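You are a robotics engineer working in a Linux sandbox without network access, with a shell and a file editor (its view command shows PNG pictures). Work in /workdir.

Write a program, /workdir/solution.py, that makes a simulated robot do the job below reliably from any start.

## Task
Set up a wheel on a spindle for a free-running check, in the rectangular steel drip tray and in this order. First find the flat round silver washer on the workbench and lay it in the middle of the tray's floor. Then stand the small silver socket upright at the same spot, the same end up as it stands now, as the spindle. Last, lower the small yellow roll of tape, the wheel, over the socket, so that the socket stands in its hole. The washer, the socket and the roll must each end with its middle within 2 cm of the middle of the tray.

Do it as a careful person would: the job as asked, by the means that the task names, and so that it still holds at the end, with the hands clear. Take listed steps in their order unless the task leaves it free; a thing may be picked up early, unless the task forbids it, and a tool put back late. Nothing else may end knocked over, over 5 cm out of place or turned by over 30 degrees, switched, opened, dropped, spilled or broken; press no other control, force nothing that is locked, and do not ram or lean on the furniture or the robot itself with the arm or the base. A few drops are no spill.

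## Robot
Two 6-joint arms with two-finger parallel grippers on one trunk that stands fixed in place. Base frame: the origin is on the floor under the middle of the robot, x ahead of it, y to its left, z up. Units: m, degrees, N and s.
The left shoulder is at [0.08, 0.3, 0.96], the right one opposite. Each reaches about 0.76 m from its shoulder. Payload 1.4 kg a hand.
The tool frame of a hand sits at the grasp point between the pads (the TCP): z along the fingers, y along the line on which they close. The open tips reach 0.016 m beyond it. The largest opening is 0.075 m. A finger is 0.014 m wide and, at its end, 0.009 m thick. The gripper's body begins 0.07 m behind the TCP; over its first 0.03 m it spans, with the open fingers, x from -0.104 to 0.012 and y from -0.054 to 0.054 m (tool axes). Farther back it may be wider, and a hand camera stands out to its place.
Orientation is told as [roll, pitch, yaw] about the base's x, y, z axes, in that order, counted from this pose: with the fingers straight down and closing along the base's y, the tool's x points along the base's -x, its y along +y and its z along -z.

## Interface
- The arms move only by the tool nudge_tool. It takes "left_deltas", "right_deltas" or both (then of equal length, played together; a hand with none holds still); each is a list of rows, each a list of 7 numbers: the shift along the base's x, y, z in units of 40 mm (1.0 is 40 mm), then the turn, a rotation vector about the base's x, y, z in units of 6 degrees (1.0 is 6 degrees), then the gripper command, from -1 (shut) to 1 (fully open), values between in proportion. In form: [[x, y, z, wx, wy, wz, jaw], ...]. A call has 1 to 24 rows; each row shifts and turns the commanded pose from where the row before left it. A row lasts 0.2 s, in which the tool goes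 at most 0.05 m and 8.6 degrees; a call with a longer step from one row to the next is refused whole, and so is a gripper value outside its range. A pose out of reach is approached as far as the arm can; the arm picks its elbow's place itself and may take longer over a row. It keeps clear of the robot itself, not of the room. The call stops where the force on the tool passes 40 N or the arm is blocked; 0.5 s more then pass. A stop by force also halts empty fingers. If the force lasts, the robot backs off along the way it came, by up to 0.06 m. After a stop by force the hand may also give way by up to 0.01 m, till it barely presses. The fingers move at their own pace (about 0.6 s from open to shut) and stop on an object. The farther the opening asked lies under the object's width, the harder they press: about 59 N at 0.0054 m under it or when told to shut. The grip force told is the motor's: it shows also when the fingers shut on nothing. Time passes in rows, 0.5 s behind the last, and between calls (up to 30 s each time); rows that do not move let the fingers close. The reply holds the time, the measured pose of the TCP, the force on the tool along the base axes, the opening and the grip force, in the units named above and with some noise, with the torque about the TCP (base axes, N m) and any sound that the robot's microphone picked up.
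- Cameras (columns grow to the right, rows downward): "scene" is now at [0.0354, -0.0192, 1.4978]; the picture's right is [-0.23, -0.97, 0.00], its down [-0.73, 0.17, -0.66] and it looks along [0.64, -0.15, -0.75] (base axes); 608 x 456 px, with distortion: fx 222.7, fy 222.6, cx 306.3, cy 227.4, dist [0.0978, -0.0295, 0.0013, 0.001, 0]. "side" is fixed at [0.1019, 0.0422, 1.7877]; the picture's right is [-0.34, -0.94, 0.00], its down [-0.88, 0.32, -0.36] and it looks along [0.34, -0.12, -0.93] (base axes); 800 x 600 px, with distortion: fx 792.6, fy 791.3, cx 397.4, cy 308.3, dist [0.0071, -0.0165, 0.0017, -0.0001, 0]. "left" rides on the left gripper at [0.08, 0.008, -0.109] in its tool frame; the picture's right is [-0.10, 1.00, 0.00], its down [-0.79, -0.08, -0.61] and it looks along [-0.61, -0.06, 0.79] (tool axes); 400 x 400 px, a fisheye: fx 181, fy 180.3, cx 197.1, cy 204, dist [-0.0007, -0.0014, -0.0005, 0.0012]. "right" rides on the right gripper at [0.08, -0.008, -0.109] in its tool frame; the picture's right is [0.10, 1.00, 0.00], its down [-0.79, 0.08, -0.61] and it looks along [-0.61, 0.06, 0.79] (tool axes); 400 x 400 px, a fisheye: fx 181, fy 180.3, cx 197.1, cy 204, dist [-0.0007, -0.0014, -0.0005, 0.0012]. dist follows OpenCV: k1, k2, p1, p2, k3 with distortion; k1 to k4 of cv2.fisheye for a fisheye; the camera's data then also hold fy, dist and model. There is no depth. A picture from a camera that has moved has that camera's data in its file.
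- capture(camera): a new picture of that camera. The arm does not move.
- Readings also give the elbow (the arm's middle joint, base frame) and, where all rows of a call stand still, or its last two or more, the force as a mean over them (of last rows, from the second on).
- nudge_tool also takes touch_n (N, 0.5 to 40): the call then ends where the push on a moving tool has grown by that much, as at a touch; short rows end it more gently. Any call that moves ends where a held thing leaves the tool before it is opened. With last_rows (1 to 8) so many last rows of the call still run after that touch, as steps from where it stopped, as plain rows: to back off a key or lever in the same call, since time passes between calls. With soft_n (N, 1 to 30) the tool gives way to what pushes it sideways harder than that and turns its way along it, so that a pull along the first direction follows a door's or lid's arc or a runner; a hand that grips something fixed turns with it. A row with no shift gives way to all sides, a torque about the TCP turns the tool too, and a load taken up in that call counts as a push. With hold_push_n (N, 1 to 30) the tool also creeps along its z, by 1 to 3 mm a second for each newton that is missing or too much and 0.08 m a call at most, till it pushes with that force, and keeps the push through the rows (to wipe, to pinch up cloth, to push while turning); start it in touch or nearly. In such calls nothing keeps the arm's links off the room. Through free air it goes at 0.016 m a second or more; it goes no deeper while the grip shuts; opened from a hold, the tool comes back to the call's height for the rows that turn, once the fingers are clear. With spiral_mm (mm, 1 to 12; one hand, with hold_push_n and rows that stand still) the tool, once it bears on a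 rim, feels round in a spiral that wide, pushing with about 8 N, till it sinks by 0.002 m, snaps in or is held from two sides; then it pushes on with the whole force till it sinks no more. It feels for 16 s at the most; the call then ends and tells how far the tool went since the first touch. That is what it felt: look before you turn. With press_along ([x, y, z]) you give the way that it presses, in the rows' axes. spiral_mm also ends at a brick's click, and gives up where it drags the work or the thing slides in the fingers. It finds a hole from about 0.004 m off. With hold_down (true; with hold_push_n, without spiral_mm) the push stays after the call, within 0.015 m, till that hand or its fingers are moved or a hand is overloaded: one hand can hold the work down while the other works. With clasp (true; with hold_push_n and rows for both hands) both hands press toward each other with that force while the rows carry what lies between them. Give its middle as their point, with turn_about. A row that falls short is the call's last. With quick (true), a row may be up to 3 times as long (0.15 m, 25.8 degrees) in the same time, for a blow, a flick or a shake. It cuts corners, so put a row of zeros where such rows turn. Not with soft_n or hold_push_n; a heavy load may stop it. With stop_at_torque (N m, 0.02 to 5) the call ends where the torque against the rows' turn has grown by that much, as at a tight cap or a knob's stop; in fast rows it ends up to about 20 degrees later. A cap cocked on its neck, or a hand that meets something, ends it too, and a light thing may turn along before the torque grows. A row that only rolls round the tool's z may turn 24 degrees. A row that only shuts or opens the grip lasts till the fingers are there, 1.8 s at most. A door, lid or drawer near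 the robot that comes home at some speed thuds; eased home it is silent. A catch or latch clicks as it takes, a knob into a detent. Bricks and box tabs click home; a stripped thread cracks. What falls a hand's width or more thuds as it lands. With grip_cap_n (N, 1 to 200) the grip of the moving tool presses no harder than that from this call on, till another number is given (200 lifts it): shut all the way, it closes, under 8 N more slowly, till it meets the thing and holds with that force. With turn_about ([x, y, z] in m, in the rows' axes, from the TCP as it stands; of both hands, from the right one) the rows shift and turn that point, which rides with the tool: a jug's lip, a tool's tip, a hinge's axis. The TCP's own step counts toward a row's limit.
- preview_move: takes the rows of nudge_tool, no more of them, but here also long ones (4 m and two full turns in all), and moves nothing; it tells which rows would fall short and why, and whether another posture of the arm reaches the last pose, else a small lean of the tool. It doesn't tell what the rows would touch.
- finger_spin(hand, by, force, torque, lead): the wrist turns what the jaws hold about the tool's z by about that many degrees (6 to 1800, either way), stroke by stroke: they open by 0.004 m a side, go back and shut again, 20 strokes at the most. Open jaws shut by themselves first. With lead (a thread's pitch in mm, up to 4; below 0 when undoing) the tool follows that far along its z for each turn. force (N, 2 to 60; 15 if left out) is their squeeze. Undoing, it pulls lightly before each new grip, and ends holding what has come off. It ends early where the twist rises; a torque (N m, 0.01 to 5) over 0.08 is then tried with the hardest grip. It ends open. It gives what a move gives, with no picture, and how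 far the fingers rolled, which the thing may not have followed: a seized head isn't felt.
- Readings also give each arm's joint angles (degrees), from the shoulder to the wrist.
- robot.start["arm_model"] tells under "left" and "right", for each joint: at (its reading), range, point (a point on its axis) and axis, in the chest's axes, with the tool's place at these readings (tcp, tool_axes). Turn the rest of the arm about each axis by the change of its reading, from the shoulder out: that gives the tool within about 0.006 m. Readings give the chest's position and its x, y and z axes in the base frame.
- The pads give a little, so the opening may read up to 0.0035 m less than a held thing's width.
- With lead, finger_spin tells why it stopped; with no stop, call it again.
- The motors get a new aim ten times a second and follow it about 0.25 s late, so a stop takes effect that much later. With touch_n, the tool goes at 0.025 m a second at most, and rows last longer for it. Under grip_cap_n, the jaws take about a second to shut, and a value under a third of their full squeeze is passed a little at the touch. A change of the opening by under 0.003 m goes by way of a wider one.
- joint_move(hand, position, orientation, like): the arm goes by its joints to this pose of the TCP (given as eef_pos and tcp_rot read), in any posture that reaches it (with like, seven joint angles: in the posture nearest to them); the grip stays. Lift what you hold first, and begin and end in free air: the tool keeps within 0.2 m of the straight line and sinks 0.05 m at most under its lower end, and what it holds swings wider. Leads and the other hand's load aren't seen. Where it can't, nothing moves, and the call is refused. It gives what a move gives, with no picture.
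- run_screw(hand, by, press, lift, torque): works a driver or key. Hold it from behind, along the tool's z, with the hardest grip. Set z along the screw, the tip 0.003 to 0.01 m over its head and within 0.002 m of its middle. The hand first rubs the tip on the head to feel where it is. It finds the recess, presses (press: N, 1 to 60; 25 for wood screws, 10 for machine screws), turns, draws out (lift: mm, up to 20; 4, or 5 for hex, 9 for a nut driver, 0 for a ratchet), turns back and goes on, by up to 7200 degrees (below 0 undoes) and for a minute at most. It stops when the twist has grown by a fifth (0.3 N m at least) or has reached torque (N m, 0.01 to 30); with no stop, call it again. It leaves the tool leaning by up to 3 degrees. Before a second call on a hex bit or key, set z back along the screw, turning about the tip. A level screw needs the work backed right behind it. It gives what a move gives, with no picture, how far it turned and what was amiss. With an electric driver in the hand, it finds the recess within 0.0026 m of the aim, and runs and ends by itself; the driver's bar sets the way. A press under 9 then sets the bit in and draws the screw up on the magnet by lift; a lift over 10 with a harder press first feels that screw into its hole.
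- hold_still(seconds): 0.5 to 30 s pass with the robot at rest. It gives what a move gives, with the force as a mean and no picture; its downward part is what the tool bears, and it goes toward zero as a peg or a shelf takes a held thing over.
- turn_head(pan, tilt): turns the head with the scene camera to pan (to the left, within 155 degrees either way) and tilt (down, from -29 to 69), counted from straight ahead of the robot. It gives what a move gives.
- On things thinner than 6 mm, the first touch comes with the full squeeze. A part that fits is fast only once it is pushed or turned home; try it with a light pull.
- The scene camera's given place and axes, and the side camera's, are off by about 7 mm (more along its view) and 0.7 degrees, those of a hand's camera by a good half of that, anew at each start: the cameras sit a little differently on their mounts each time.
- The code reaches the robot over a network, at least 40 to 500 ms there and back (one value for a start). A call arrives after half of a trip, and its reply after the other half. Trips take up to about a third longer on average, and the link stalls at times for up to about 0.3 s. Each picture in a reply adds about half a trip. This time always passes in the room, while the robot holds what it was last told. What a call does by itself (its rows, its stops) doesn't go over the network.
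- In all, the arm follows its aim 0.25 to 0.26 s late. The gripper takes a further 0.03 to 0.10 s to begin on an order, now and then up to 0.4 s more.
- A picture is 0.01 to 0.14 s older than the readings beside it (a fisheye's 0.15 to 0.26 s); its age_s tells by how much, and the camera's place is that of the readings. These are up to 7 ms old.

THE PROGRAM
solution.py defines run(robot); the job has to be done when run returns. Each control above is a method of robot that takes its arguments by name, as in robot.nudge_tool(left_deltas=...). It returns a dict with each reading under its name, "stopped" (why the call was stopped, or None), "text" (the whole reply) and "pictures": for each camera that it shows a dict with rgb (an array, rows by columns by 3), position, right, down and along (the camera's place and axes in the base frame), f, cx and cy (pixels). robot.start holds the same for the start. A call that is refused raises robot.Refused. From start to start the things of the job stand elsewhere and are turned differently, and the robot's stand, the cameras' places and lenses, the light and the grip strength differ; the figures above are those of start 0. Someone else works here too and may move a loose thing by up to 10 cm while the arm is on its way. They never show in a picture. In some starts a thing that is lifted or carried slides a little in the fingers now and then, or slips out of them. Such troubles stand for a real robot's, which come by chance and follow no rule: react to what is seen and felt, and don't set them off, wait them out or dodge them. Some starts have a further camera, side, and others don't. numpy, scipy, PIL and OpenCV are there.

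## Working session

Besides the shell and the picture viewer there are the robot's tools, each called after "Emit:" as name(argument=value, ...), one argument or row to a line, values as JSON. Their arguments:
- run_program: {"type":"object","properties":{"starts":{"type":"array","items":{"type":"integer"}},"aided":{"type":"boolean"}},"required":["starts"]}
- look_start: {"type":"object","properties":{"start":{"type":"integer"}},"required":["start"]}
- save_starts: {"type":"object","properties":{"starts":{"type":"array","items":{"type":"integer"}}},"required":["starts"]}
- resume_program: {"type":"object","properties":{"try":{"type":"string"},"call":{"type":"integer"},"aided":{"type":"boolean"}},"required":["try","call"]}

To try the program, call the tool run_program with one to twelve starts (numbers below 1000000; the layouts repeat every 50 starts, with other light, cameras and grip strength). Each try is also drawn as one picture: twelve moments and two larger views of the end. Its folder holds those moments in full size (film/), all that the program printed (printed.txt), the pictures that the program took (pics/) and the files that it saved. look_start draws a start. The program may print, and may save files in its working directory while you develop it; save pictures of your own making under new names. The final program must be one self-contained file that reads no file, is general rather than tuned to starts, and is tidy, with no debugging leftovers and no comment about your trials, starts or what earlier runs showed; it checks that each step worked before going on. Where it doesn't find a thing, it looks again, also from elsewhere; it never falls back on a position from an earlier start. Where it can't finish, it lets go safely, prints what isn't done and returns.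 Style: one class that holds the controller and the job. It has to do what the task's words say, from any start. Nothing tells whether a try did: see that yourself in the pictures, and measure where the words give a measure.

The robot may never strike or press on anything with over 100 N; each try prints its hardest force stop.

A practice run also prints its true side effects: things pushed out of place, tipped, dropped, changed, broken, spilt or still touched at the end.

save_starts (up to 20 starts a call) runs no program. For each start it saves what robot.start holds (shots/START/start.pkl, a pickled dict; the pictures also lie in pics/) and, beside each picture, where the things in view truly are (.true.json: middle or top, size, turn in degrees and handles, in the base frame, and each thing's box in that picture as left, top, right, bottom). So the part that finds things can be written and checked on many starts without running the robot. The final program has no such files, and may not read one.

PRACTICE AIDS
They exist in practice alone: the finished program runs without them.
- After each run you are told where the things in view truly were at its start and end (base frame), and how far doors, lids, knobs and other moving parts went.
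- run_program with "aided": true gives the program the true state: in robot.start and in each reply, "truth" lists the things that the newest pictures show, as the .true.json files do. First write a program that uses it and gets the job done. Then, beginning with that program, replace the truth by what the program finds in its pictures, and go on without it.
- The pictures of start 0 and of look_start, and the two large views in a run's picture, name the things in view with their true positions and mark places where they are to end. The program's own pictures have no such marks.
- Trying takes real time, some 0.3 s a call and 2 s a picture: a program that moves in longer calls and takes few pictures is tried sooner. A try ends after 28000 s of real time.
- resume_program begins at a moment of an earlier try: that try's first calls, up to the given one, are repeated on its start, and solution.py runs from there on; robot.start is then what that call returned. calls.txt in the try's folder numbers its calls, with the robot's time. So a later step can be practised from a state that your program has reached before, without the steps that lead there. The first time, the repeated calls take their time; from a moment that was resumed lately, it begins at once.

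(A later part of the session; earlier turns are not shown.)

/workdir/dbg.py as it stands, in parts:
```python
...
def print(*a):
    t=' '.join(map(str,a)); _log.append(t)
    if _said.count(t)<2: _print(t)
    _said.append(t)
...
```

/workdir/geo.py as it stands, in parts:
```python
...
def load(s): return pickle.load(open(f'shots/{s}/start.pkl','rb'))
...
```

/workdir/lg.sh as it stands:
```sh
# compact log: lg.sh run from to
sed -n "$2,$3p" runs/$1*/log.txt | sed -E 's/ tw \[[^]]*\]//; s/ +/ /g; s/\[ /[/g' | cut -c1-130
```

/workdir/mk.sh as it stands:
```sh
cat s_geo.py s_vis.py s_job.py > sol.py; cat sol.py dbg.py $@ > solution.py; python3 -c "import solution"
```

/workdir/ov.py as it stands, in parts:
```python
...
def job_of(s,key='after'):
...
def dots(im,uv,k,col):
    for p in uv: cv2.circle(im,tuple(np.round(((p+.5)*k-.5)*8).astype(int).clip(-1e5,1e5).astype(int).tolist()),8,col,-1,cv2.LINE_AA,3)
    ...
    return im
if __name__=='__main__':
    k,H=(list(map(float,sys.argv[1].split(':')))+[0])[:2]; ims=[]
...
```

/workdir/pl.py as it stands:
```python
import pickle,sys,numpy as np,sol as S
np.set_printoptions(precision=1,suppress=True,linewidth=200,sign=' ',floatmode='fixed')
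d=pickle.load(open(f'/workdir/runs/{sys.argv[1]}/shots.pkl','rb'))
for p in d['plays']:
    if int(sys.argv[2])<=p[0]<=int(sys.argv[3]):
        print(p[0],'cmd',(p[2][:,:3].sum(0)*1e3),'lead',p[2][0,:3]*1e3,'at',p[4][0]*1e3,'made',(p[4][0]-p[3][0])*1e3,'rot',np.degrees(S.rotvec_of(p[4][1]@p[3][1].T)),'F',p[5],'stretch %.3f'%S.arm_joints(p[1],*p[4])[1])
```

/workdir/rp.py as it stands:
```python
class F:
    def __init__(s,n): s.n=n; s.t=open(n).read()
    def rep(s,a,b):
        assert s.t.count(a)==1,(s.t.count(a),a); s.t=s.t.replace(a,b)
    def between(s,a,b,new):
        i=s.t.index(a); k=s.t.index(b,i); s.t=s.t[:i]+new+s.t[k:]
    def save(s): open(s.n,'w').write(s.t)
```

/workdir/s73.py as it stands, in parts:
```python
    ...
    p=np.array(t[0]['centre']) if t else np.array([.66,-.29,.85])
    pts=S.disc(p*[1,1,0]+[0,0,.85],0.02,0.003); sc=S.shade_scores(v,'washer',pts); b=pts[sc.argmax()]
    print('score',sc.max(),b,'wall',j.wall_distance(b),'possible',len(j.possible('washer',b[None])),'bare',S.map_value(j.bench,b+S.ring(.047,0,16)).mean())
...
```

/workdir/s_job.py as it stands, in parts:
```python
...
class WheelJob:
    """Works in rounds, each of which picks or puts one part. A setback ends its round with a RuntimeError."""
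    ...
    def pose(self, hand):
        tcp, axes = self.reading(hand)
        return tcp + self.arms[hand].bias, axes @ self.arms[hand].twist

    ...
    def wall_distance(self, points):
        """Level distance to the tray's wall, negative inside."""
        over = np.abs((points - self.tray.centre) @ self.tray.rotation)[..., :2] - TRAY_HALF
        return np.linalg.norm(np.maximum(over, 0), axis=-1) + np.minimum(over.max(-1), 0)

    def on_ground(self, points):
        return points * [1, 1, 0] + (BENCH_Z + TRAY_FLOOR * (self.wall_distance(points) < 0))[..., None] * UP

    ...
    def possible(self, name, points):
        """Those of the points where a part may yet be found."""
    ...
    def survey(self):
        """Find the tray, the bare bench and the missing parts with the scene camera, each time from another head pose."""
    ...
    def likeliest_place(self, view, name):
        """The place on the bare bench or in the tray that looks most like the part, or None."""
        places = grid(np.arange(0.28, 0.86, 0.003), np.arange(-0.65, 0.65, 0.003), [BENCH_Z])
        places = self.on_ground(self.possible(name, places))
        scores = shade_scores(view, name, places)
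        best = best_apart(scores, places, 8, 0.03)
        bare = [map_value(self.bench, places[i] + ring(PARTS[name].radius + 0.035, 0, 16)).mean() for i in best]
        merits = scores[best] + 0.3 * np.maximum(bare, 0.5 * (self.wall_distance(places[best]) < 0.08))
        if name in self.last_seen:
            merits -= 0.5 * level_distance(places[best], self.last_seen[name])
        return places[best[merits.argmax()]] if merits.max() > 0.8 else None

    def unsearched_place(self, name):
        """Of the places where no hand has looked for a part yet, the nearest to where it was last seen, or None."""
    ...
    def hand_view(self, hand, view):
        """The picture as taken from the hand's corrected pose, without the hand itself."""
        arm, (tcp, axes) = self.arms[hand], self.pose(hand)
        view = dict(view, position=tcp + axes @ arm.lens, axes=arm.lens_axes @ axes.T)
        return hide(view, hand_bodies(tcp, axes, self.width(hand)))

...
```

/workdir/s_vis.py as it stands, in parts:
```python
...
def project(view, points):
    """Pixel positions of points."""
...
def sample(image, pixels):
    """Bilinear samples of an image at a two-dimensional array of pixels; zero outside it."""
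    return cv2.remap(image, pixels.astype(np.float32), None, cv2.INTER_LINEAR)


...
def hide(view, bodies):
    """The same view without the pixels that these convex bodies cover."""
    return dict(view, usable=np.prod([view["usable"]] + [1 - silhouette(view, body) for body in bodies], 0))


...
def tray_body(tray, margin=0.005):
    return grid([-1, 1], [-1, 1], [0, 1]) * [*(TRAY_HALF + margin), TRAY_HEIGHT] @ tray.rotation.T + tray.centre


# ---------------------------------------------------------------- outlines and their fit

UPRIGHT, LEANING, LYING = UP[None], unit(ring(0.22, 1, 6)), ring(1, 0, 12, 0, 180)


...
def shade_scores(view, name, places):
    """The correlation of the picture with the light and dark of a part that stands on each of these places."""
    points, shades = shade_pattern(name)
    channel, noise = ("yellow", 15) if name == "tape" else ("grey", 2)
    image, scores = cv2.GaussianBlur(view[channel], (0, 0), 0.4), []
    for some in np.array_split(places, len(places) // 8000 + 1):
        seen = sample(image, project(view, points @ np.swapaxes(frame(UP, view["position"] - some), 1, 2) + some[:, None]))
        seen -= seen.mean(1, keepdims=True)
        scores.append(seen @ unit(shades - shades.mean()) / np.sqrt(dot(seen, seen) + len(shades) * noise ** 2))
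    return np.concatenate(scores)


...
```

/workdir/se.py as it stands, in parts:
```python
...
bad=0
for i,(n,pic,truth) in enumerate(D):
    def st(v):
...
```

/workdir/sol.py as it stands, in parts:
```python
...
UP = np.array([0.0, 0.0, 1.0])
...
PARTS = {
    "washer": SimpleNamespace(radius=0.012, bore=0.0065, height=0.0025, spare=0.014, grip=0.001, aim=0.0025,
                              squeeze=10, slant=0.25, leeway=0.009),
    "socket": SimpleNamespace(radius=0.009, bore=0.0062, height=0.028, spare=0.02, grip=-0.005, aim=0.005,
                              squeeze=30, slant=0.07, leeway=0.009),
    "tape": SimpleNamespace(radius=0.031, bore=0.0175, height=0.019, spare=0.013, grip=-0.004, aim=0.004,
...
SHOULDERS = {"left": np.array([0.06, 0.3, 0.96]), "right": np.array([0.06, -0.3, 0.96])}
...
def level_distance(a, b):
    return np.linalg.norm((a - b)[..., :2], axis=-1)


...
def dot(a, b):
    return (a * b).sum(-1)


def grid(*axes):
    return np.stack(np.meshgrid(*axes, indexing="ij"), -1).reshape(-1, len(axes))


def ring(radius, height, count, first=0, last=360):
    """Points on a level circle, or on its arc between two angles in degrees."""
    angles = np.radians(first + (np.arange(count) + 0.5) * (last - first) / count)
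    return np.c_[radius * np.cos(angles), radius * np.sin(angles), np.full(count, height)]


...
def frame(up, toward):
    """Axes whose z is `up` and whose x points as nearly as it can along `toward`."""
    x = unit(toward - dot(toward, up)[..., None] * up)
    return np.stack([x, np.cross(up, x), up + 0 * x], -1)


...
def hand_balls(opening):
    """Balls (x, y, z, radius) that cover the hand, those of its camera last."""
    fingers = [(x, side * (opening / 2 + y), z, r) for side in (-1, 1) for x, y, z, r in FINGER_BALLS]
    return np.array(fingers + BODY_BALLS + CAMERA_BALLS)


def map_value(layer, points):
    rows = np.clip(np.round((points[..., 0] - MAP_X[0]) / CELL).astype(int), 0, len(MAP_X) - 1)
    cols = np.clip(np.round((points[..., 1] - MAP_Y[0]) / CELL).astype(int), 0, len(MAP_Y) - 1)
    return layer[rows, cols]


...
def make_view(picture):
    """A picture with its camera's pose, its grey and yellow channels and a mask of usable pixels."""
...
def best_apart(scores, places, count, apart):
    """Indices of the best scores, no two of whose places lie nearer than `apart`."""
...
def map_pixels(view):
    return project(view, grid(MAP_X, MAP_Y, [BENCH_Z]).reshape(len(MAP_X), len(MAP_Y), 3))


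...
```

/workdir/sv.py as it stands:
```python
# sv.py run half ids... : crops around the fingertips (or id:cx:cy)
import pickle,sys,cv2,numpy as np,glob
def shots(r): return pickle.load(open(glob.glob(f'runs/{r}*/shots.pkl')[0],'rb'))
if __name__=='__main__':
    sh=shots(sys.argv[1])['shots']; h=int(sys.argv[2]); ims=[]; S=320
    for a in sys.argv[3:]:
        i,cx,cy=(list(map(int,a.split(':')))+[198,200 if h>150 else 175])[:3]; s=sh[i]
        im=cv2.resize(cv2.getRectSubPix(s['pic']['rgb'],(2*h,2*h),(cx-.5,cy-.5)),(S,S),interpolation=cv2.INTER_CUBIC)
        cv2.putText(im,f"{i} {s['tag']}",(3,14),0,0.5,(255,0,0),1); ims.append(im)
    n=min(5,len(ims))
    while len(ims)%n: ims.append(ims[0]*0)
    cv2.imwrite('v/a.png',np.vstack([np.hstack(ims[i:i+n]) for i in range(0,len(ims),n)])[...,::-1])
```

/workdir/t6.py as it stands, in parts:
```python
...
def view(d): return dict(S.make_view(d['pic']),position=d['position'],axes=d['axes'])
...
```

```bash
cd /workdir && python3 - <<'E'
from rp import F
v=F('s_vis.py')
v.rep('''        seen = sample(image, project(view, points @ np.swapaxes(frame(UP, view["position"] - some), 1, 2) + some[:, None]))
        seen -= seen.mean(1, keepdims=True)
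''','''        pixels = project(view, points @ np.swapaxes(frame(UP, view["position"] - some), 1, 2) + some[:, None])
        seen, shown = sample(image, pixels), sample(view["usable"], pixels) > 0.9
        seen = shown * (seen - (dot(seen, shown) / (shown.sum(1) + 1e-6))[:, None])
''')
v.rep('''

# ---------------------------------------------------------------- outlines and their fit
''','''

def tray_walls(tray):
    corners = tray_body(tray, 0.003).reshape(2, 2, 2, 3)
    return [*corners.reshape(2, 4, 3), *corners.swapaxes(0, 1).reshape(2, 4, 3)]


# ---------------------------------------------------------------- outlines and their fit
''')
v.save()
j=F('s_job.py')
j.rep("scores = shade_scores(view, name, places)","scores = shade_scores(hide(view, tray_walls(self.tray)), name, places)")
j.save()
E
sh mk.sh; sed -i 's/^for i,(n,pic,truth) in enumerate(D):/for i,(n,pic,truth) in enumerate(D):\n    if n.startswith("shot"): continue/' se.py; time python3 se.py; sed -i "s/sc=S.shade_scores(v,/sc=S.shade_scores(S.hide(v,S.tray_walls(j.tray)),/" s73.py; python3 s73.py
```

```text
024_start73 ['washer NONE']
024_start73 ['washer NONE']
024_start73 ['washer NONE']
94 bad 3
[('washer', [0.647, -0.294, 0.851]), ('drip tray', None)]
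score 0.629473579926 [ 0.666 -0.29   0.85 ] wall 0.05622693091495737 possible 1 bare 0.1875
[('washer', [0.647, -0.294, 0.851]), ('drip tray', None)]
score 0.6230138037919649 [ 0.666 -0.293  0.85 ] wall 0.05623374450852714 possible 1 bare 0.0
[('washer', [0.647, -0.294, 0.851]), ('drip tray', None)]
score 0.5834654418647619 [ 0.666 -0.29   0.85 ] wall 0.05574595517575334 possible 1 bare 0.125
[('washer', [0.647, -0.294, 0.851]), ('drip tray', None)]
score 0.7031691102169921 [ 0.666 -0.29   0.85 ] wall 0.057284441033617656 possible 1 bare 0.1875
real	1m10.957s
user	1m10.706s
sys	0m4.860s
```

```bash
cd /workdir && cat > se2.py <<'E'
import pickle,numpy as np,sol as S
from types import SimpleNamespace as NS
TN={'washer':'washer','socket':'socket','tape':'insulating tape'}
D=pickle.load(open('se_data.pkl','rb')); cache=pickle.load(open('se_cache.pkl','rb'))
R={k:[] for k in S.PARTS}
class J(S.WheelJob):
    def likeliest_place(self, view, name):
        places = S.grid(np.arange(0.28, 0.86, 0.003), np.arange(-0.65, 0.65, 0.003), [S.BENCH_Z])
        places = self.on_ground(self.possible(name, places))
        scores = S.shade_scores(S.hide(view, S.tray_walls(self.tray)), name, places)
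        best = S.best_apart(scores, places, 8, 0.03)
        bare = [S.map_value(self.bench, places[i] + S.ring(S.PARTS[name].radius + 0.035, 0, 16)).mean() for i in best]
        merits = scores[best] + 0.3 * np.maximum(bare, 0.5 * (self.wall_distance(places[best]) < 0.08))
        t=[t for t in self.truth if t['name']==TN[name]][0]
        ok=S.level_distance(places[best],np.array(t['centre']))<0.035
        R[name].append((merits[ok].max() if ok.any() else 0,merits[~ok].max(),(merits[~ok]>0.7).sum(),(merits[~ok]>0.8).sum()))
        return places[best[merits.argmax()]]
for i,(n,pic,truth) in enumerate(D):
    if n.startswith('shot'): continue
    S.search_tray=lambda v:cache[i]
    j=J.__new__(J); j.tray=j.held=None; j.parts={}; j.last_seen={}; j.ruled_out={k:[] for k in S.PARTS}; j.surveys=0; j.truth=truth
    j.park=j.forget_corrections=lambda h:None
    j.robot=NS(turn_head=lambda **k:None,capture=lambda camera:{'pictures':{'scene':pic}})
    j.survey()
np.set_printoptions(precision=2,suppress=True,linewidth=200)
for k,r in R.items():
    r=np.array(r); print(k,'true',np.sort(r[:,0])[:10],'false',np.sort(r[:,1])[::-1][[0,1,2,3,5,10,20,30]],'n>.7',r[:,2].mean(),'n>.8',r[:,3].mean())
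E
python3 se2.py
```

```text
washer true [0.75 0.77 0.79 0.86 0.88 0.95 1.   1.04 1.07 1.07] false [0.89 0.84 0.84 0.83 0.82 0.79 0.78 0.76] n>.7 3.1296296296296298 n>.8 0.18518518518518517
socket true [1.07 1.08 1.1  1.11 1.12 1.13 1.16 1.17 1.17 1.17] false [1.12 1.08 1.06 1.05 1.04 1.02 1.   0.99] n>.7 6.87037037037037 n>.8 5.944444444444445
tape true [1.06 1.09 1.1  1.11 1.12 1.12 1.13 1.13 1.14 1.14] false [0.7  0.69 0.68 0.68 0.68 0.66 0.63 0.62] n>.7 0.0 n>.8 0.0
```

```bash
cd /workdir && sh lg.sh 024_start73 41 75
```

```text
[47] tape [454.0 292.0 859.5] err [-6.7 -0.8 0.5] tilt 0
[47] socket [562.0 22.0 864.0] err [-1.7 -1.6 0.0] tilt 0
[47] route washer right cost 3.1 head/lean -26/20 13/20 tray
[49] #14 r [495.4 -201.5 975.1] b [11.6 5.9 5.2] w 37.8 tray 0.88 0.91 
[49] route washer right cost 3.1 head/lean -26/20 13/20 tray
[52] #15 r [460.7 -497.5 946.3] b [12.6 3.6 3.5] w 37.8 tray 0.93 0.37 
[52] washer r0.04 q 0.10 0.20 NONE [461.3 -497.8 851.2] err [-199.7 -211.1 0.2] tilt 0
Setback: the washer is not where it was expected.
[56] survey tray [510.8 -198.1 850.0] 89.7
[56] tape [454.0 292.0 859.5] err [-3.8 -0.3 0.5] tilt 0
[56] socket [562.0 22.0 864.0] err [-0.1 -1.6 0.0] tilt 0
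[56] route washer right cost 1.0 head/lean 45/36 13/32 tray
[58] #17 r [494.6 -202.8 972.8] b [11.0 4.9 5.1] w 37.8 tray 0.89 0.90 
[58] route washer right cost 0.9 head/lean 45/36 13/32 tray
[61] #18 r [459.5 100.8 947.2] b [11.0 4.9 5.1] w 37.8 tray 0.76 0.01 
[61] washer r0.04 q 0.08 0.08 NONE [460.8 101.9 851.2] err [-200.1 388.1 0.2] tilt 0
Setback: the washer is not where it was expected.
[66] survey tray [510.4 -202.3 850.0] 89.6
[66] tape [454.0 292.0 859.5] err [-4.4 3.8 0.5] tilt 0
[66] socket [562.0 22.0 864.0] err [-0.1 2.7 0.0] tilt 0
[66] route washer left cost 9.0 head/lean -20/40 -33/32 RELAY [480.0 30.0 851.2]
[68] #20 l [384.0 -67.5 977.2] b [1.6 -10.2 5.7] w 75.0 tray 0.90 0.79 
[68] route washer left cost 9.7 head/lean -20/44 -33/36 RELAY [480.0 30.0 851.2]
[71] #21 l [607.0 100.5 946.1] b [4.5 -8.1 9.4] w 38.0 tray 0.87 0.50 
[71] washer r0.04 q 0.09 0.24 NONE [610.4 97.7 851.2] err [-49.9 388.5 0.2] tilt 0
Setback: the washer is not where it was expected.
[76] survey tray [511.5 -198.3 850.0] 89.5
[76] tape [454.0 292.0 859.5] err [-6.6 -0.3 0.5] tilt 0
[76] socket [562.0 22.0 864.0] err [-1.7 -1.1 0.0] tilt 0
[76] route washer left cost 7.6 head/lean -12/24 -33/24 RELAY [480.0 30.0 851.2]
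[79] #23 l [385.2 -60.4 977.3] b [2.5 -5.7 6.8] w 38.0 tray 0.90 0.81 
[79] route washer left cost 7.7 head/lean -12/24 -33/28 RELAY [480.0 30.0 851.2]
[82] #24 l [511.8 206.7 952.1] b [5.5 -0.6 5.9] w 38.0 tray 0.85 0.59 
[82] tape r0.04 q 0.71 [458.7 288.9 859.5] err [-1.9 -3.4 0.5] tilt 0
[82] washer r0.04 q 0.07 0.11 NONE [511.5 201.7 851.2] err [-149.7 488.8 0.2] tilt 0
```

```bash
cd /workdir && python3 - <<'E'
from rp import F
j=F('s_job.py')
j.between('    def unsearched_place(self, name):','    # ---- looking with a hand','''    def unsearched_place(self, name):
        """A place where no hand has looked for a part yet: near where it was last seen, else behind the tray. Or None."""
        places = self.possible(name, self.tray.centre + grid(np.arange(-0.25, 0.26, 0.05), np.arange(-0.6, 0.61, 0.05), [0]))
        reach = np.min([level_distance(places, shoulder) for shoulder in SHOULDERS.values()], 0)
        walls = self.wall_distance(places)
        places = places[(reach < 0.63) & ((walls < -0.07) | (walls > 0.04) & (map_value(self.room, places) > 0.02))]
        for point in self.ruled_out[name]:
            places = places[level_distance(places, point) > 0.11]
        likeliest = self.last_seen.get(name, self.tray.centre + [0.18, 0, 0])
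        return min(places, key=lambda place: level_distance(place, likeliest), default=None)

''')
j.save()
E
sh mk.sh; sed -n '/def unsearched_place/,/def hand_view/p' s_job.py; cat rp.py; sh lg.sh 024_start63 20 60
```

```text
    def unsearched_place(self, name):
        """A place where no hand has looked for a part yet: near where it was last seen, else behind the tray. Or None."""
        places = self.possible(name, self.tray.centre + grid(np.arange(-0.25, 0.26, 0.05), np.arange(-0.6, 0.61, 0.05), [0]))
        reach = np.min([level_distance(places, shoulder) for shoulder in SHOULDERS.values()], 0)
        walls = self.wall_distance(places)
        places = places[(reach < 0.63) & ((walls < -0.07) | (walls > 0.04) & (map_value(self.room, places) > 0.02))]
        for point in self.ruled_out[name]:
            places = places[level_distance(places, point) > 0.11]
        likeliest = self.last_seen.get(name, self.tray.centre + [0.18, 0, 0])
        return min(places, key=lambda place: level_distance(place, likeliest), default=None)

    # ---- looking with a hand

    def hand_view(self, hand, view):
class F:
    def __init__(s,n): s.n=n; s.t=open(n).read()
    def rep(s,a,b):
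        assert s.t.count(a)==1,(s.t.count(a),a); s.t=s.t.replace(a,b)
    def between(s,a,b,new):
        i=s.t.index(a); k=s.t.index(b,i); s.t=s.t[:i]+new+s.t[k:]
    def save(s): open(s.n,'w').write(s.t)
[27] held q off [5.2 15.6] err [2.5 1.8 -0.7] tilt 4
[29] #7 r [472.7 -72.5 888.5] b [8.5 -14.2 -8.4] w 22.7 tray 0.77 0.62 
[29] held q off [5.2 15.6] err [3.0 1.6 -0.9] tilt 5
[32] sink False at [0.7 0.7 -1.9] short [-1.2 -1.3 -1.8]
[35] #8 r [471.8 -72.3 950.1] b [8.1 -14.3 -9.0] w 37.6 tray 0.89 0.76 
[35] washer r0.015 q 0.75 [470.7 -72.6 855.2] err [-0.3 -0.3 0.2] tilt 0
[35] put done q 0.75
[35] route socket left cost 1.6 head/lean -13/36 -22/36 tray
[38] #9 l [431.9 -7.6 965.9] b [10.3 13.0 -3.9] w 75.0 tray 0.86 0.87 
[38] route socket left cost 1.5 head/lean -13/36 -22/36 tray
[41] #10 l [561.4 269.1 958.6] b [5.2 7.9 -1.6] w 38.1 tray 0.82 0.43 
[41] tape r0.04 q 0.59 [499.7 299.9 859.5] err [-1.5 11.7 0.5] tilt 0
[41] socket r0.04 q 0.54 [570.8 276.2 864.0] err [1.8 10.0 0.0] tilt 0
[44] #11 l [567.5 277.9 905.6] b [5.2 8.1 -3.5] w 38.1 tray 0.65 0.37 
[44] socket follow q 0.40 0.40 [573.4 274.4 864.0] err [4.4 8.2 0.0] tilt 0
[48] sink True at [5.5 0.7 27.6] short [7.3]
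[49] #12 l [573.3 276.2 901.5] b [5.1 7.9 -3.9] w 37.7 tray 0.75 0.37 
[49] socket follow q 0.43 0.43 [569.9 274.4 864.0] err [1.0 8.1 0.0] tilt 0
[59] sink True at [8.0 0.0 6.3] short [1.2 -0.6 0.6 3.5]
[60] #13 l [572.5 275.6 879.8] b [5.1 7.9 -4.6] w 38.0 
[60] socket follow q 0.45 0.45 [569.5 276.0 864.0] err [0.5 9.7 0.0] tilt 0
[69] sink False at [-0.7 0.2 -1.2] short [3.4 -2.1 -0.4 -1.6 -1.0]
[70] #14 l [563.3 277.4 872.3] b [5.1 7.9 -7.0] w 38.0 
[70] socket follow q 0.46 0.46 [576.7 276.2 864.0] err [7.7 9.9 0.0] tilt 0
[76] sink True at [-3.3 0.1 11.8] short [3.2 7.7]
[77] #15 l [567.5 277.2 885.9] b [4.7 7.6 -5.0] w 38.1 tray 0.82 0.38 
[77] socket follow q 0.41 0.41 [568.4 276.2 864.0] err [-0.5 10.0 0.0] tilt 0
Setback: the fingers did not come down around the socket.
[79] route socket left cost 2.3 head/lean -33/32 -32/32 tray
[83] #16 l [565.1 276.1 965.0] b [4.9 5.0 0.5] w 38.1 tray 0.82 0.69 
[83] tape r0.04 q 0.61 [497.8 295.4 859.5] err [-3.5 7.2 0.5] tilt 0
[83] socket r0.04 q 0.38 0.42 0.35 [566.2 274.5 864.0] err [-2.8 8.2 0.0] tilt 0
[85] #17 l [562.9 277.1 909.6] b [4.9 5.0 -0.2] w 38.1 tray 0.58 0.67 
[85] socket follow q 0.34 0.36 [560.6 278.2 864.0] err [-8.4 12.0 0.0] tilt 0
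[90] sink False at [0.2 0.7 -0.5] short [-0.1 -1.5 -2.3 -0.8]
[91] #18 l [558.6 281.6 876.7] b [6.6 5.1 -6.5] w 38.1 tray 0.74 0.64 
[91] socket follow q 0.45 0.45 [567.2 275.4 864.0] err [-1.8 9.1 0.0] tilt 0
[98] sink False at [-0.8 0.0 -1.0] short [1.9 -1.7 -1.9 -0.5 -0.5]
[99] #19 l [563.1 277.8 873.9] b [7.1 5.0 -6.1] w 38.1 tray 0.70 0.61 
[99] socket follow q 0.44 0.44 [567.2 271.6 864.0] err [-1.8 5.4 0.0] tilt 0
[100] shut: w 16.2 F 26.7
```

```bash
cd /workdir && python3 pl.py 024_start63 42 78 | cut -c1-170; python3 ov.py 1 024_start63 10 11 12 15
```

```text
42 cmd [  4.1  11.0 -58.1] lead [ 0.2  2.6 -9.8] at [ 564.0  270.8  909.8] made [  7.8   9.6 -50.4] rot [ 0.2 -0.7  0.5] F [0.0, -0.2, 1.2] stretch 0.406
43 cmd [-4.8 -1.3  5.6] lead [-0.9 -0.2  3.5] at [ 562.3  269.8  909.1] made [-1.7 -1.0 -0.7] rot [ 0.2 -0.0 -0.1] F [4.5, 0.5, 1.9] stretch 0.405
45 cmd [ 3.5 -2.3 -4.8] lead [ 3.2 -0.1 -4.5] at [ 562.4  268.4  908.1] made [ 0.1 -1.4 -1.0] rot [-0.1  0.0 -0.3] F [-1.6, 0.2, 1.0] stretch 0.404
46 cmd [ -1.8  -0.7 -14.5] lead [-2.1  0.1 -5.5] at [ 566.2  268.7  906.4] made [ 3.8  0.3 -1.7] rot [ 0.4 -1.1  0.4] F [-0.3, 0.2, 4.0] stretch 0.403
47 cmd [-3.1  0.7 -9.0] lead [-3.1  0.7 -9.0] at [ 572.7  269.0  905.1] made [ 6.5  0.3 -1.3] rot [-0.0 -2.2  0.0] F [1.5, 0.0, 4.9] stretch 0.399
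48 cmd [ 4.1 -1.0 12.0] lead [ 4.1 -1.0 12.0] at [ 568.2  268.3  905.4] made [-4.5 -0.7  0.3] rot [ 0.0  1.9 -0.2] F [-4.4, 0.0, 1.2] stretch 0.403
50 cmd [ 4.5 -0.2 47.9] lead [ 4.5 -0.2 16.9] at [ 563.1  267.2  928.2] made [-5.1 -1.1 22.8] rot [ 0.0  2.8  0.2] F [-0.6, 1.4, -1.7] stretch 0.420
51 cmd [ -3.7   1.2 -19.1] lead [ 0.0  0.7  0.0] at [ 559.7  268.2  911.7] made [ -3.4   1.0 -16.5] rot [-0.3 -1.1  0.0] F [5.0, 0.5, -0.1] stretch 0.405
52 cmd [ -1.5  -0.9 -20.3] lead [ -1.2  -0.4 -11.3] at [ 560.5  268.3  903.9] made [ 0.8  0.1 -7.8] rot [ 0.0 -0.7 -0.5] F [-1.0, 0.1, 1.5] stretch 0.400
53 cmd [-0.2 -0.5 -9.0] lead [ 0.9  0.1 -0.0] at [ 559.3  267.3  894.3] made [-1.2 -1.0 -9.6] rot [ 0.0  0.5  0.2] F [0.4, 0.5, 2.1] stretch 0.397
54 cmd [ 0.1  0.8 -8.7] lead [-0.0  0.4 -0.6] at [ 560.6  268.3  886.8] made [ 1.3  1.0 -7.5] rot [ 0.0 -0.0  0.1] F [-0.5, 0.7, 2.0] stretch 0.395
55 cmd [-1.3 -0.8 -5.1] lead [-0.1 -0.2 -0.7] at [ 563.7  267.2  885.9] made [ 3.1 -1.1 -0.9] rot [-0.0 -1.1 -0.1] F [1.2, 0.5, 2.6] stretch 0.393
56 cmd [-1.3  0.3 -3.9] lead [-1.3  0.3 -3.9] at [ 566.0  267.4  885.2] made [ 2.3  0.2 -0.7] rot [ 0.0 -0.8 -0.1] F [0.8, -1.0, 4.1] stretch 0.392
57 cmd [-1.2  0.3 -3.6] lead [-1.2  0.3 -3.6] at [ 568.0  267.3  884.5] made [ 2.0 -0.1 -0.7] rot [-0.1 -0.8 -0.0] F [1.5, 0.1, 4.3] stretch 0.390
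58 cmd [-1.1  0.3 -3.2] lead [-1.1  0.3 -3.2] at [ 570.5  267.8  883.6] made [ 2.5  0.5 -0.9] rot [ 0.1 -0.9 -0.0] F [1.8, -0.7, 3.9] stretch 0.388
59 cmd [ 3.0 -0.7  8.8] lead [ 3.0 -0.7  8.8] at [ 567.4  267.7  884.4] made [-3.1 -0.1  0.8] rot [ 0.0  1.0 -0.0] F [-4.2, -0.1, 2.0] stretch 0.390
61 cmd [ 6.5 -0.2 47.8] lead [ 6.5 -0.2 16.8] at [ 562.5  268.3  912.1] made [-4.9  0.6 27.7] rot [ 0.1  2.5 -0.1] F [-3.0, 0.2, -2.6] stretch 0.406
62 cmd [-3.5  2.3 -0.6] lead [ 0.1  1.3  0.0] at [ 562.9  268.9  915.4] made [ 0.4  0.6  3.3] rot [-0.2 -0.4 -0.0] F [5.0, -0.7, -0.4] stretch 0.407
63 cmd [-4.0  0.4 -3.9] lead [ 0.0 -0.0 -0.0] at [ 556.3  269.4  910.4] made [-6.6  0.5 -5.0] rot [ 0.1  0.9  0.2] F [4.4, 0.2, 0.1] stretch 0.402
64 cmd [ 4.4 -0.2 -3.7] lead [ 1.8 -0.1 -4.8] at [ 558.0  268.2  911.6] made [ 1.7 -1.2  1.2] rot [ 0.0 -0.4 -0.1] F [-1.8, -0.1, -2.5] stretch 0.403
65 cmd [ -3.5   1.2 -15.1] lead [-4.5  0.0 -6.1] at [ 558.2  269.5  906.0] made [ 0.2  1.3 -5.6] rot [-0.0 -0.2  0.1] F [0.2, -1.2, 2.2] stretch 0.400
66 cmd [ 0.7 -0.6 -9.0] lead [-0.0 -0.4 -0.0] at [ 558.1  269.3  894.9] made [ -0.1  -0.2 -11.1] rot [ 0.0  0.3  0.1] F [0.3, 0.4, 0.9] stretch 0.396
67 cmd [-0.0 -0.1 -9.3] lead [-0.8 -0.1 -2.1] at [ 558.5  268.8  887.3] made [ 0.4 -0.5 -7.6] rot [-0.0 -0.1 -0.1] F [-1.1, -0.6, 1.2] stretch 0.393
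68 cmd [ 0.0  0.5 -4.0] lead [-0.4 -0.0 -0.6] at [ 559.1  269.5  882.3] made [ 0.6  0.7 -5.0] rot [ 0.0  0.1  0.1] F [0.7, -0.5, 1.7] stretch 0.393
69 cmd [-0.0 -0.3 -2.4] lead [ 0.1 -0.1 -0.4] at [ 558.2  269.5  879.3] made [-0.9  0.0 -3.0] rot [ 0.0  0.1 -0.0] F [-0.4, 0.0, 0.8] stretch 0.391
71 cmd [ 3.9 -0.1 44.7] lead [ 3.9 -0.1 13.7] at [ 559.5  268.9  909.4] made [ 1.3 -0.6 30.1] rot [ 0.0 -0.2 -0.4] F [0.2, -0.9, -1.3] stretch 0.403
72 cmd [  5.6   0.8 -10.8] lead [ -1.0   0.2 -11.5] at [ 567.1  269.5  910.6] made [ 7.6  0.6  1.2] rot [-0.0 -0.5  0.3] F [-4.9, -0.4, 0.9] stretch 0.408
73 cmd [ -2.9  -0.1 -13.3] lead [-1.9 -0.1 -4.3] at [ 568.6  269.3  904.8] made [ 1.5 -0.2 -5.8] rot [-0.0 -0.1 -0.1] F [1.8, -0.9, 2.7] stretch 0.407
74 cmd [-2.1  0.3 -8.8] lead [ 0.3  0.0  0.2] at [ 573.2  269.5  903.5] made [ 4.6  0.2 -1.3] rot [-0.0 -1.4  0.1] F [2.6, 0.0, 4.1] stretch 0.405
75 cmd [-3.1  0.7 -9.0] lead [-3.1  0.7 -9.0] at [ 577.1  269.7  901.6] made [ 3.9  0.2 -1.9] rot [ 0.0 -2.0 -0.1] F [2.5, -1.8, 6.3] stretch 0.399
76 cmd [ 4.1 -1.0 11.8] lead [ 4.1 -1.0 11.8] at [ 562.8  269.6  890.9] made [-14.3  -0.1 -10.7] rot [ 0.1  4.7  0.0] F [-6.7, -0.4, -0.5] stretch 0.402
78 cmd [ 6.3 -0.2 48.3] lead [ 6.3 -0.2 17.3] at [ 568.6  269.7  925.9] made [  5.8   0.1  35.0] rot [-0.2  0.5  0.2] F [-0.5, -1.2, -2.5] stretch 0.423
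```

View /workdir/v/a.png

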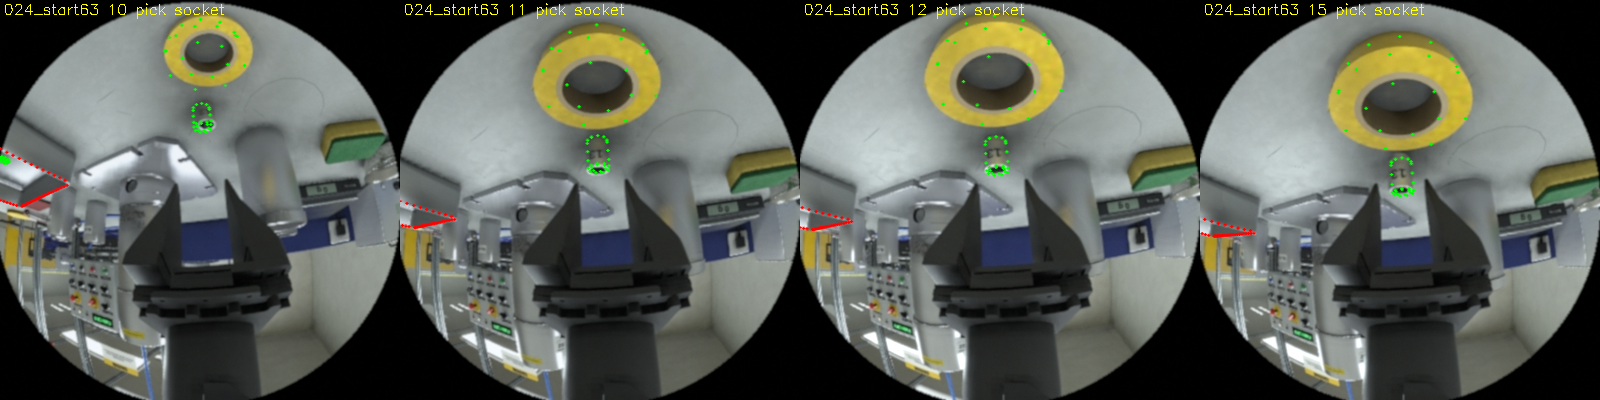

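```bash
cd /workdir && ls runs/024_start63/film runs/024_start63/pics | head -30; python3 - <<'E'
import pickle,cv2,numpy as np
sh=pickle.load(open('/workdir/runs/024_start63/shots.pkl','rb'))['shots']
for t in sh[0]['truth']: print({k:v for k,v in t.items() if k in('name','centre','top','size','yaw')})
im=sh[0]['pic']['rgb'][100:330,60:400]
cv2.imwrite('v/a.png',cv2.resize(im,None,fx=3,fy=3,interpolation=cv2.INTER_CUBIC)[...,::-1])
E
```

```text
runs/024_start63/film:
00_0s.png
01_12s.png
02_32s.png
03_49s.png
04_67s.png
05_85s.png
06_104s.png
07_123s.png
08_151s.png
09_182s.png
10_216s.png
11_249s.png

runs/024_start63/pics:
000_left.json
000_left.png
000_right.json
000_right.png
000_scene.json
000_scene.png
000_side.json
000_side.png
008_scene.json
008_scene.png
012_right.json
012_right.png
016_right.json
016_right.png
018_right.json
{'name': 'washer', 'centre': [0.512, -0.271, 0.851], 'size': [0.024, 0.024, 0.003], 'yaw': 109.0}
{'name': 'drip tray', 'top': [0.468, -0.069, 0.854], 'size': [0.274, 0.194], 'yaw': 91.0}
{'name': 'socket', 'centre': [0.559, 0.27, 0.864], 'size': [0.019, 0.018, 0.028], 'yaw': -98.0}
{'name': 'insulating tape', 'centre': [0.491, 0.291, 0.859], 'size': [0.062, 0.062, 0.019], 'yaw': -24.0}
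{'name': 'sponge', 'centre': [0.64, 0.47, 0.866]}
{'name': 'dust cap', 'centre': [0.67, -0.58, 0.858], 'size': [0.117, 0.117, 0.016], 'yaw': -90.0}
```

View /workdir/v/a.png

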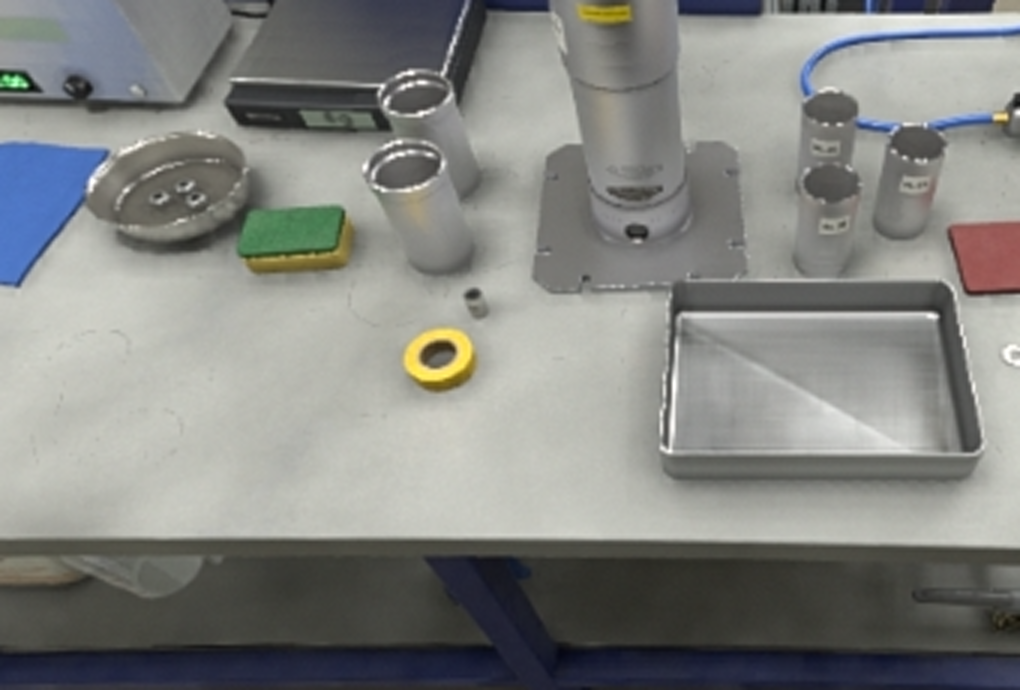

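```bash
cd /workdir && cat > cm.py <<'E'
# cm.py idx... : clutter maps drawn into the head pictures of se_data
import sys,pickle,numpy as np,cv2,sol as S
from types import SimpleNamespace as NS
D=pickle.load(open('se_data.pkl','rb')); cache=pickle.load(open('se_cache.pkl','rb'))
def job(i):
    n,pic,truth=D[i]; S.search_tray=lambda v:cache[i]
    j=S.WheelJob.__new__(S.WheelJob); j.tray=j.held=None; j.parts={}; j.last_seen={}; j.ruled_out={k:[] for k in S.PARTS}; j.surveys=0
    j.park=j.forget_corrections=lambda h:None
    j.robot=NS(turn_head=lambda **k:None,capture=lambda camera:{'pictures':{'scene':pic}})
    c0=S.clutter; box={}
    def c(v,b): box['v']=v; return c0(v,b)
    S.clutter=c; j.survey(); S.clutter=c0
    return j,box['v']
if __name__=='__main__':
    ims=[]
    for a in sys.argv[1:]:
        i=[k for k,d in enumerate(D) if d[0].endswith('start'+a)][0]
        j,v=job(i); px=S.map_pixels(v); top=S.sample(v['rgb'],px).astype(np.uint8)
        k=4; im=cv2.resize(top[20:110,40:240],None,fx=k,fy=k,interpolation=cv2.INTER_CUBIC)
        for layer,col in((j.bench,(0,255,0)),(j.room==0,(255,0,0))):
            m=cv2.resize(layer[20:110,40:240].astype(np.uint8),None,fx=k,fy=k,interpolation=0)
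            cv2.drawContours(im,cv2.findContours(m,cv2.RETR_LIST,cv2.CHAIN_APPROX_NONE)[0],-1,col,1)
        im=im[::-1,::-1].copy(); cv2.putText(im,a,(3,14),0,0.5,(255,255,0),1); ims.append(im)
    while len(ims)%2: ims.append(ims[0]*0)
    cv2.imwrite('v/a.png',np.vstack([np.hstack(ims[i:i+2]) for i in range(0,len(ims),2)])[...,::-1])
E
python3 -c "
import pickle;print([d[0].split('start')[-1] for d in pickle.load(open('/workdir/se_data.pkl','rb')) if 'start' in d[0]])"; python3 cm.py 63 13 73 74
```

```text
['10', '0', '15', '19', '1', '2', '3', '4', '5', '6', '7', '8', '57', '11', '9', '13', '21', '23', '24', '30', '31', '12', '14', '16', '17', '18', '20', '22', '25', '26', '27', '28', '32', '29', '33', '34', '35', '36', '37', '39', '38', '52', '54', '55', '59', '61', '63', '71', '73', '73', '73', '73', '74', '77']
```

View /workdir/v/a.png

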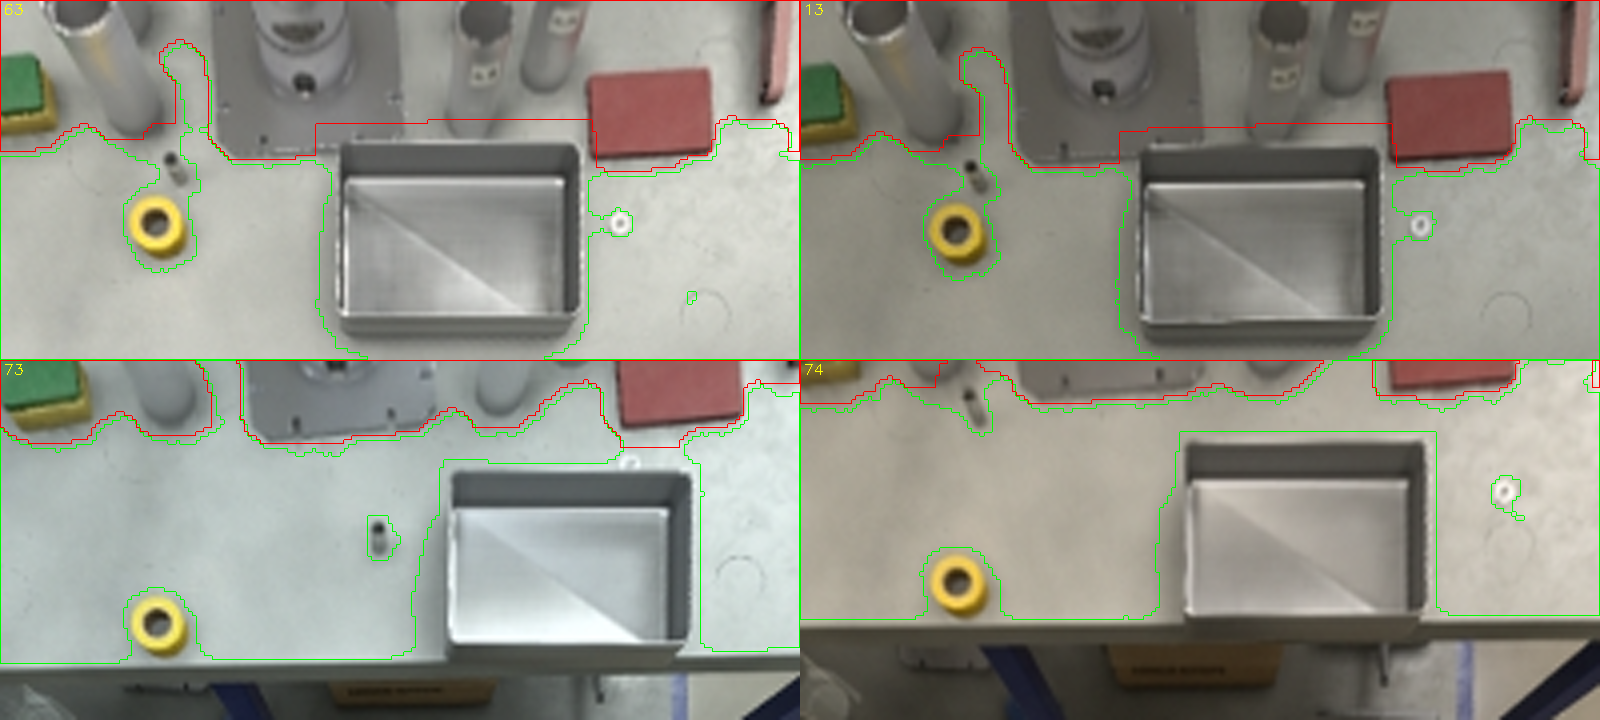

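```bash
cd /workdir && cat > can.py <<'E'
import pickle,numpy as np,sol as S,cm,cv2,ov
from scipy.optimize import least_squares
np.set_printoptions(precision=3,suppress=True)
i=[k for k,d in enumerate(cm.D) if d[0].endswith('start63')][0]
j,v=cm.job(i)
r=least_squares(lambda p:np.r_[S.project(v,np.array([p[0],p[1],.85]))-[60+441/3,100+243/3],S.project(v,np.array([p[0],p[1],.85+p[2]]))-[60+404/3,100+162/3]],[.65,.3,.1])
print(r.x,r.fun,j.parts['socket'].middle)
sh=pickle.load(open('runs/024_start63/shots.pkl','rb'))['shots']
ims=[]
for k in (12,13,15):
    s=sh[k]; jj=ov.job_of(s); tcp,A=jj.pose('left'); B=S.hand_balls(.038); P=tcp+B[:,:3]@A.T
    d=np.hypot(np.maximum(S.level_distance(P,np.r_[r.x[:2],0])-.033,0),np.maximum(P[:,2]-.85-r.x[2],0))-B[:,3]
    print(k,tcp,d.min(),B[d.argmin()],P[d.argmin()])
    w=jj.hand_view('left',S.make_view(s['pic'])); im=cv2.resize(s['pic']['rgb'],None,fx=2,fy=2,interpolation=cv2.INTER_CUBIC)
    for z in(0,r.x[2]): ov.dots(im,S.project(w,S.ring(.033,.85+z,30)+np.r_[r.x[:2],0]),2,(255,0,0))
    ims.append(im[150:700,250:780])
cv2.imwrite('v/a.png',np.hstack(ims)[...,::-1])
E
python3 can.py
```

```text
[0.671 0.331 0.112] [-0.181  0.08   0.162 -0.072] [0.574 0.271 0.864]
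12 [0.573 0.276 0.902] 0.04406637678270424 [-0.065  0.025 -0.052  0.008] [0.598 0.295 0.983]
13 [0.573 0.276 0.88 ] 0.04105122015336381 [-0.088  0.04  -0.085  0.018] [0.597 0.31  1.002]
15 [0.568 0.277 0.886] 0.04185380103005318 [-0.065  0.025 -0.052  0.008] [0.596 0.296 0.966]
```

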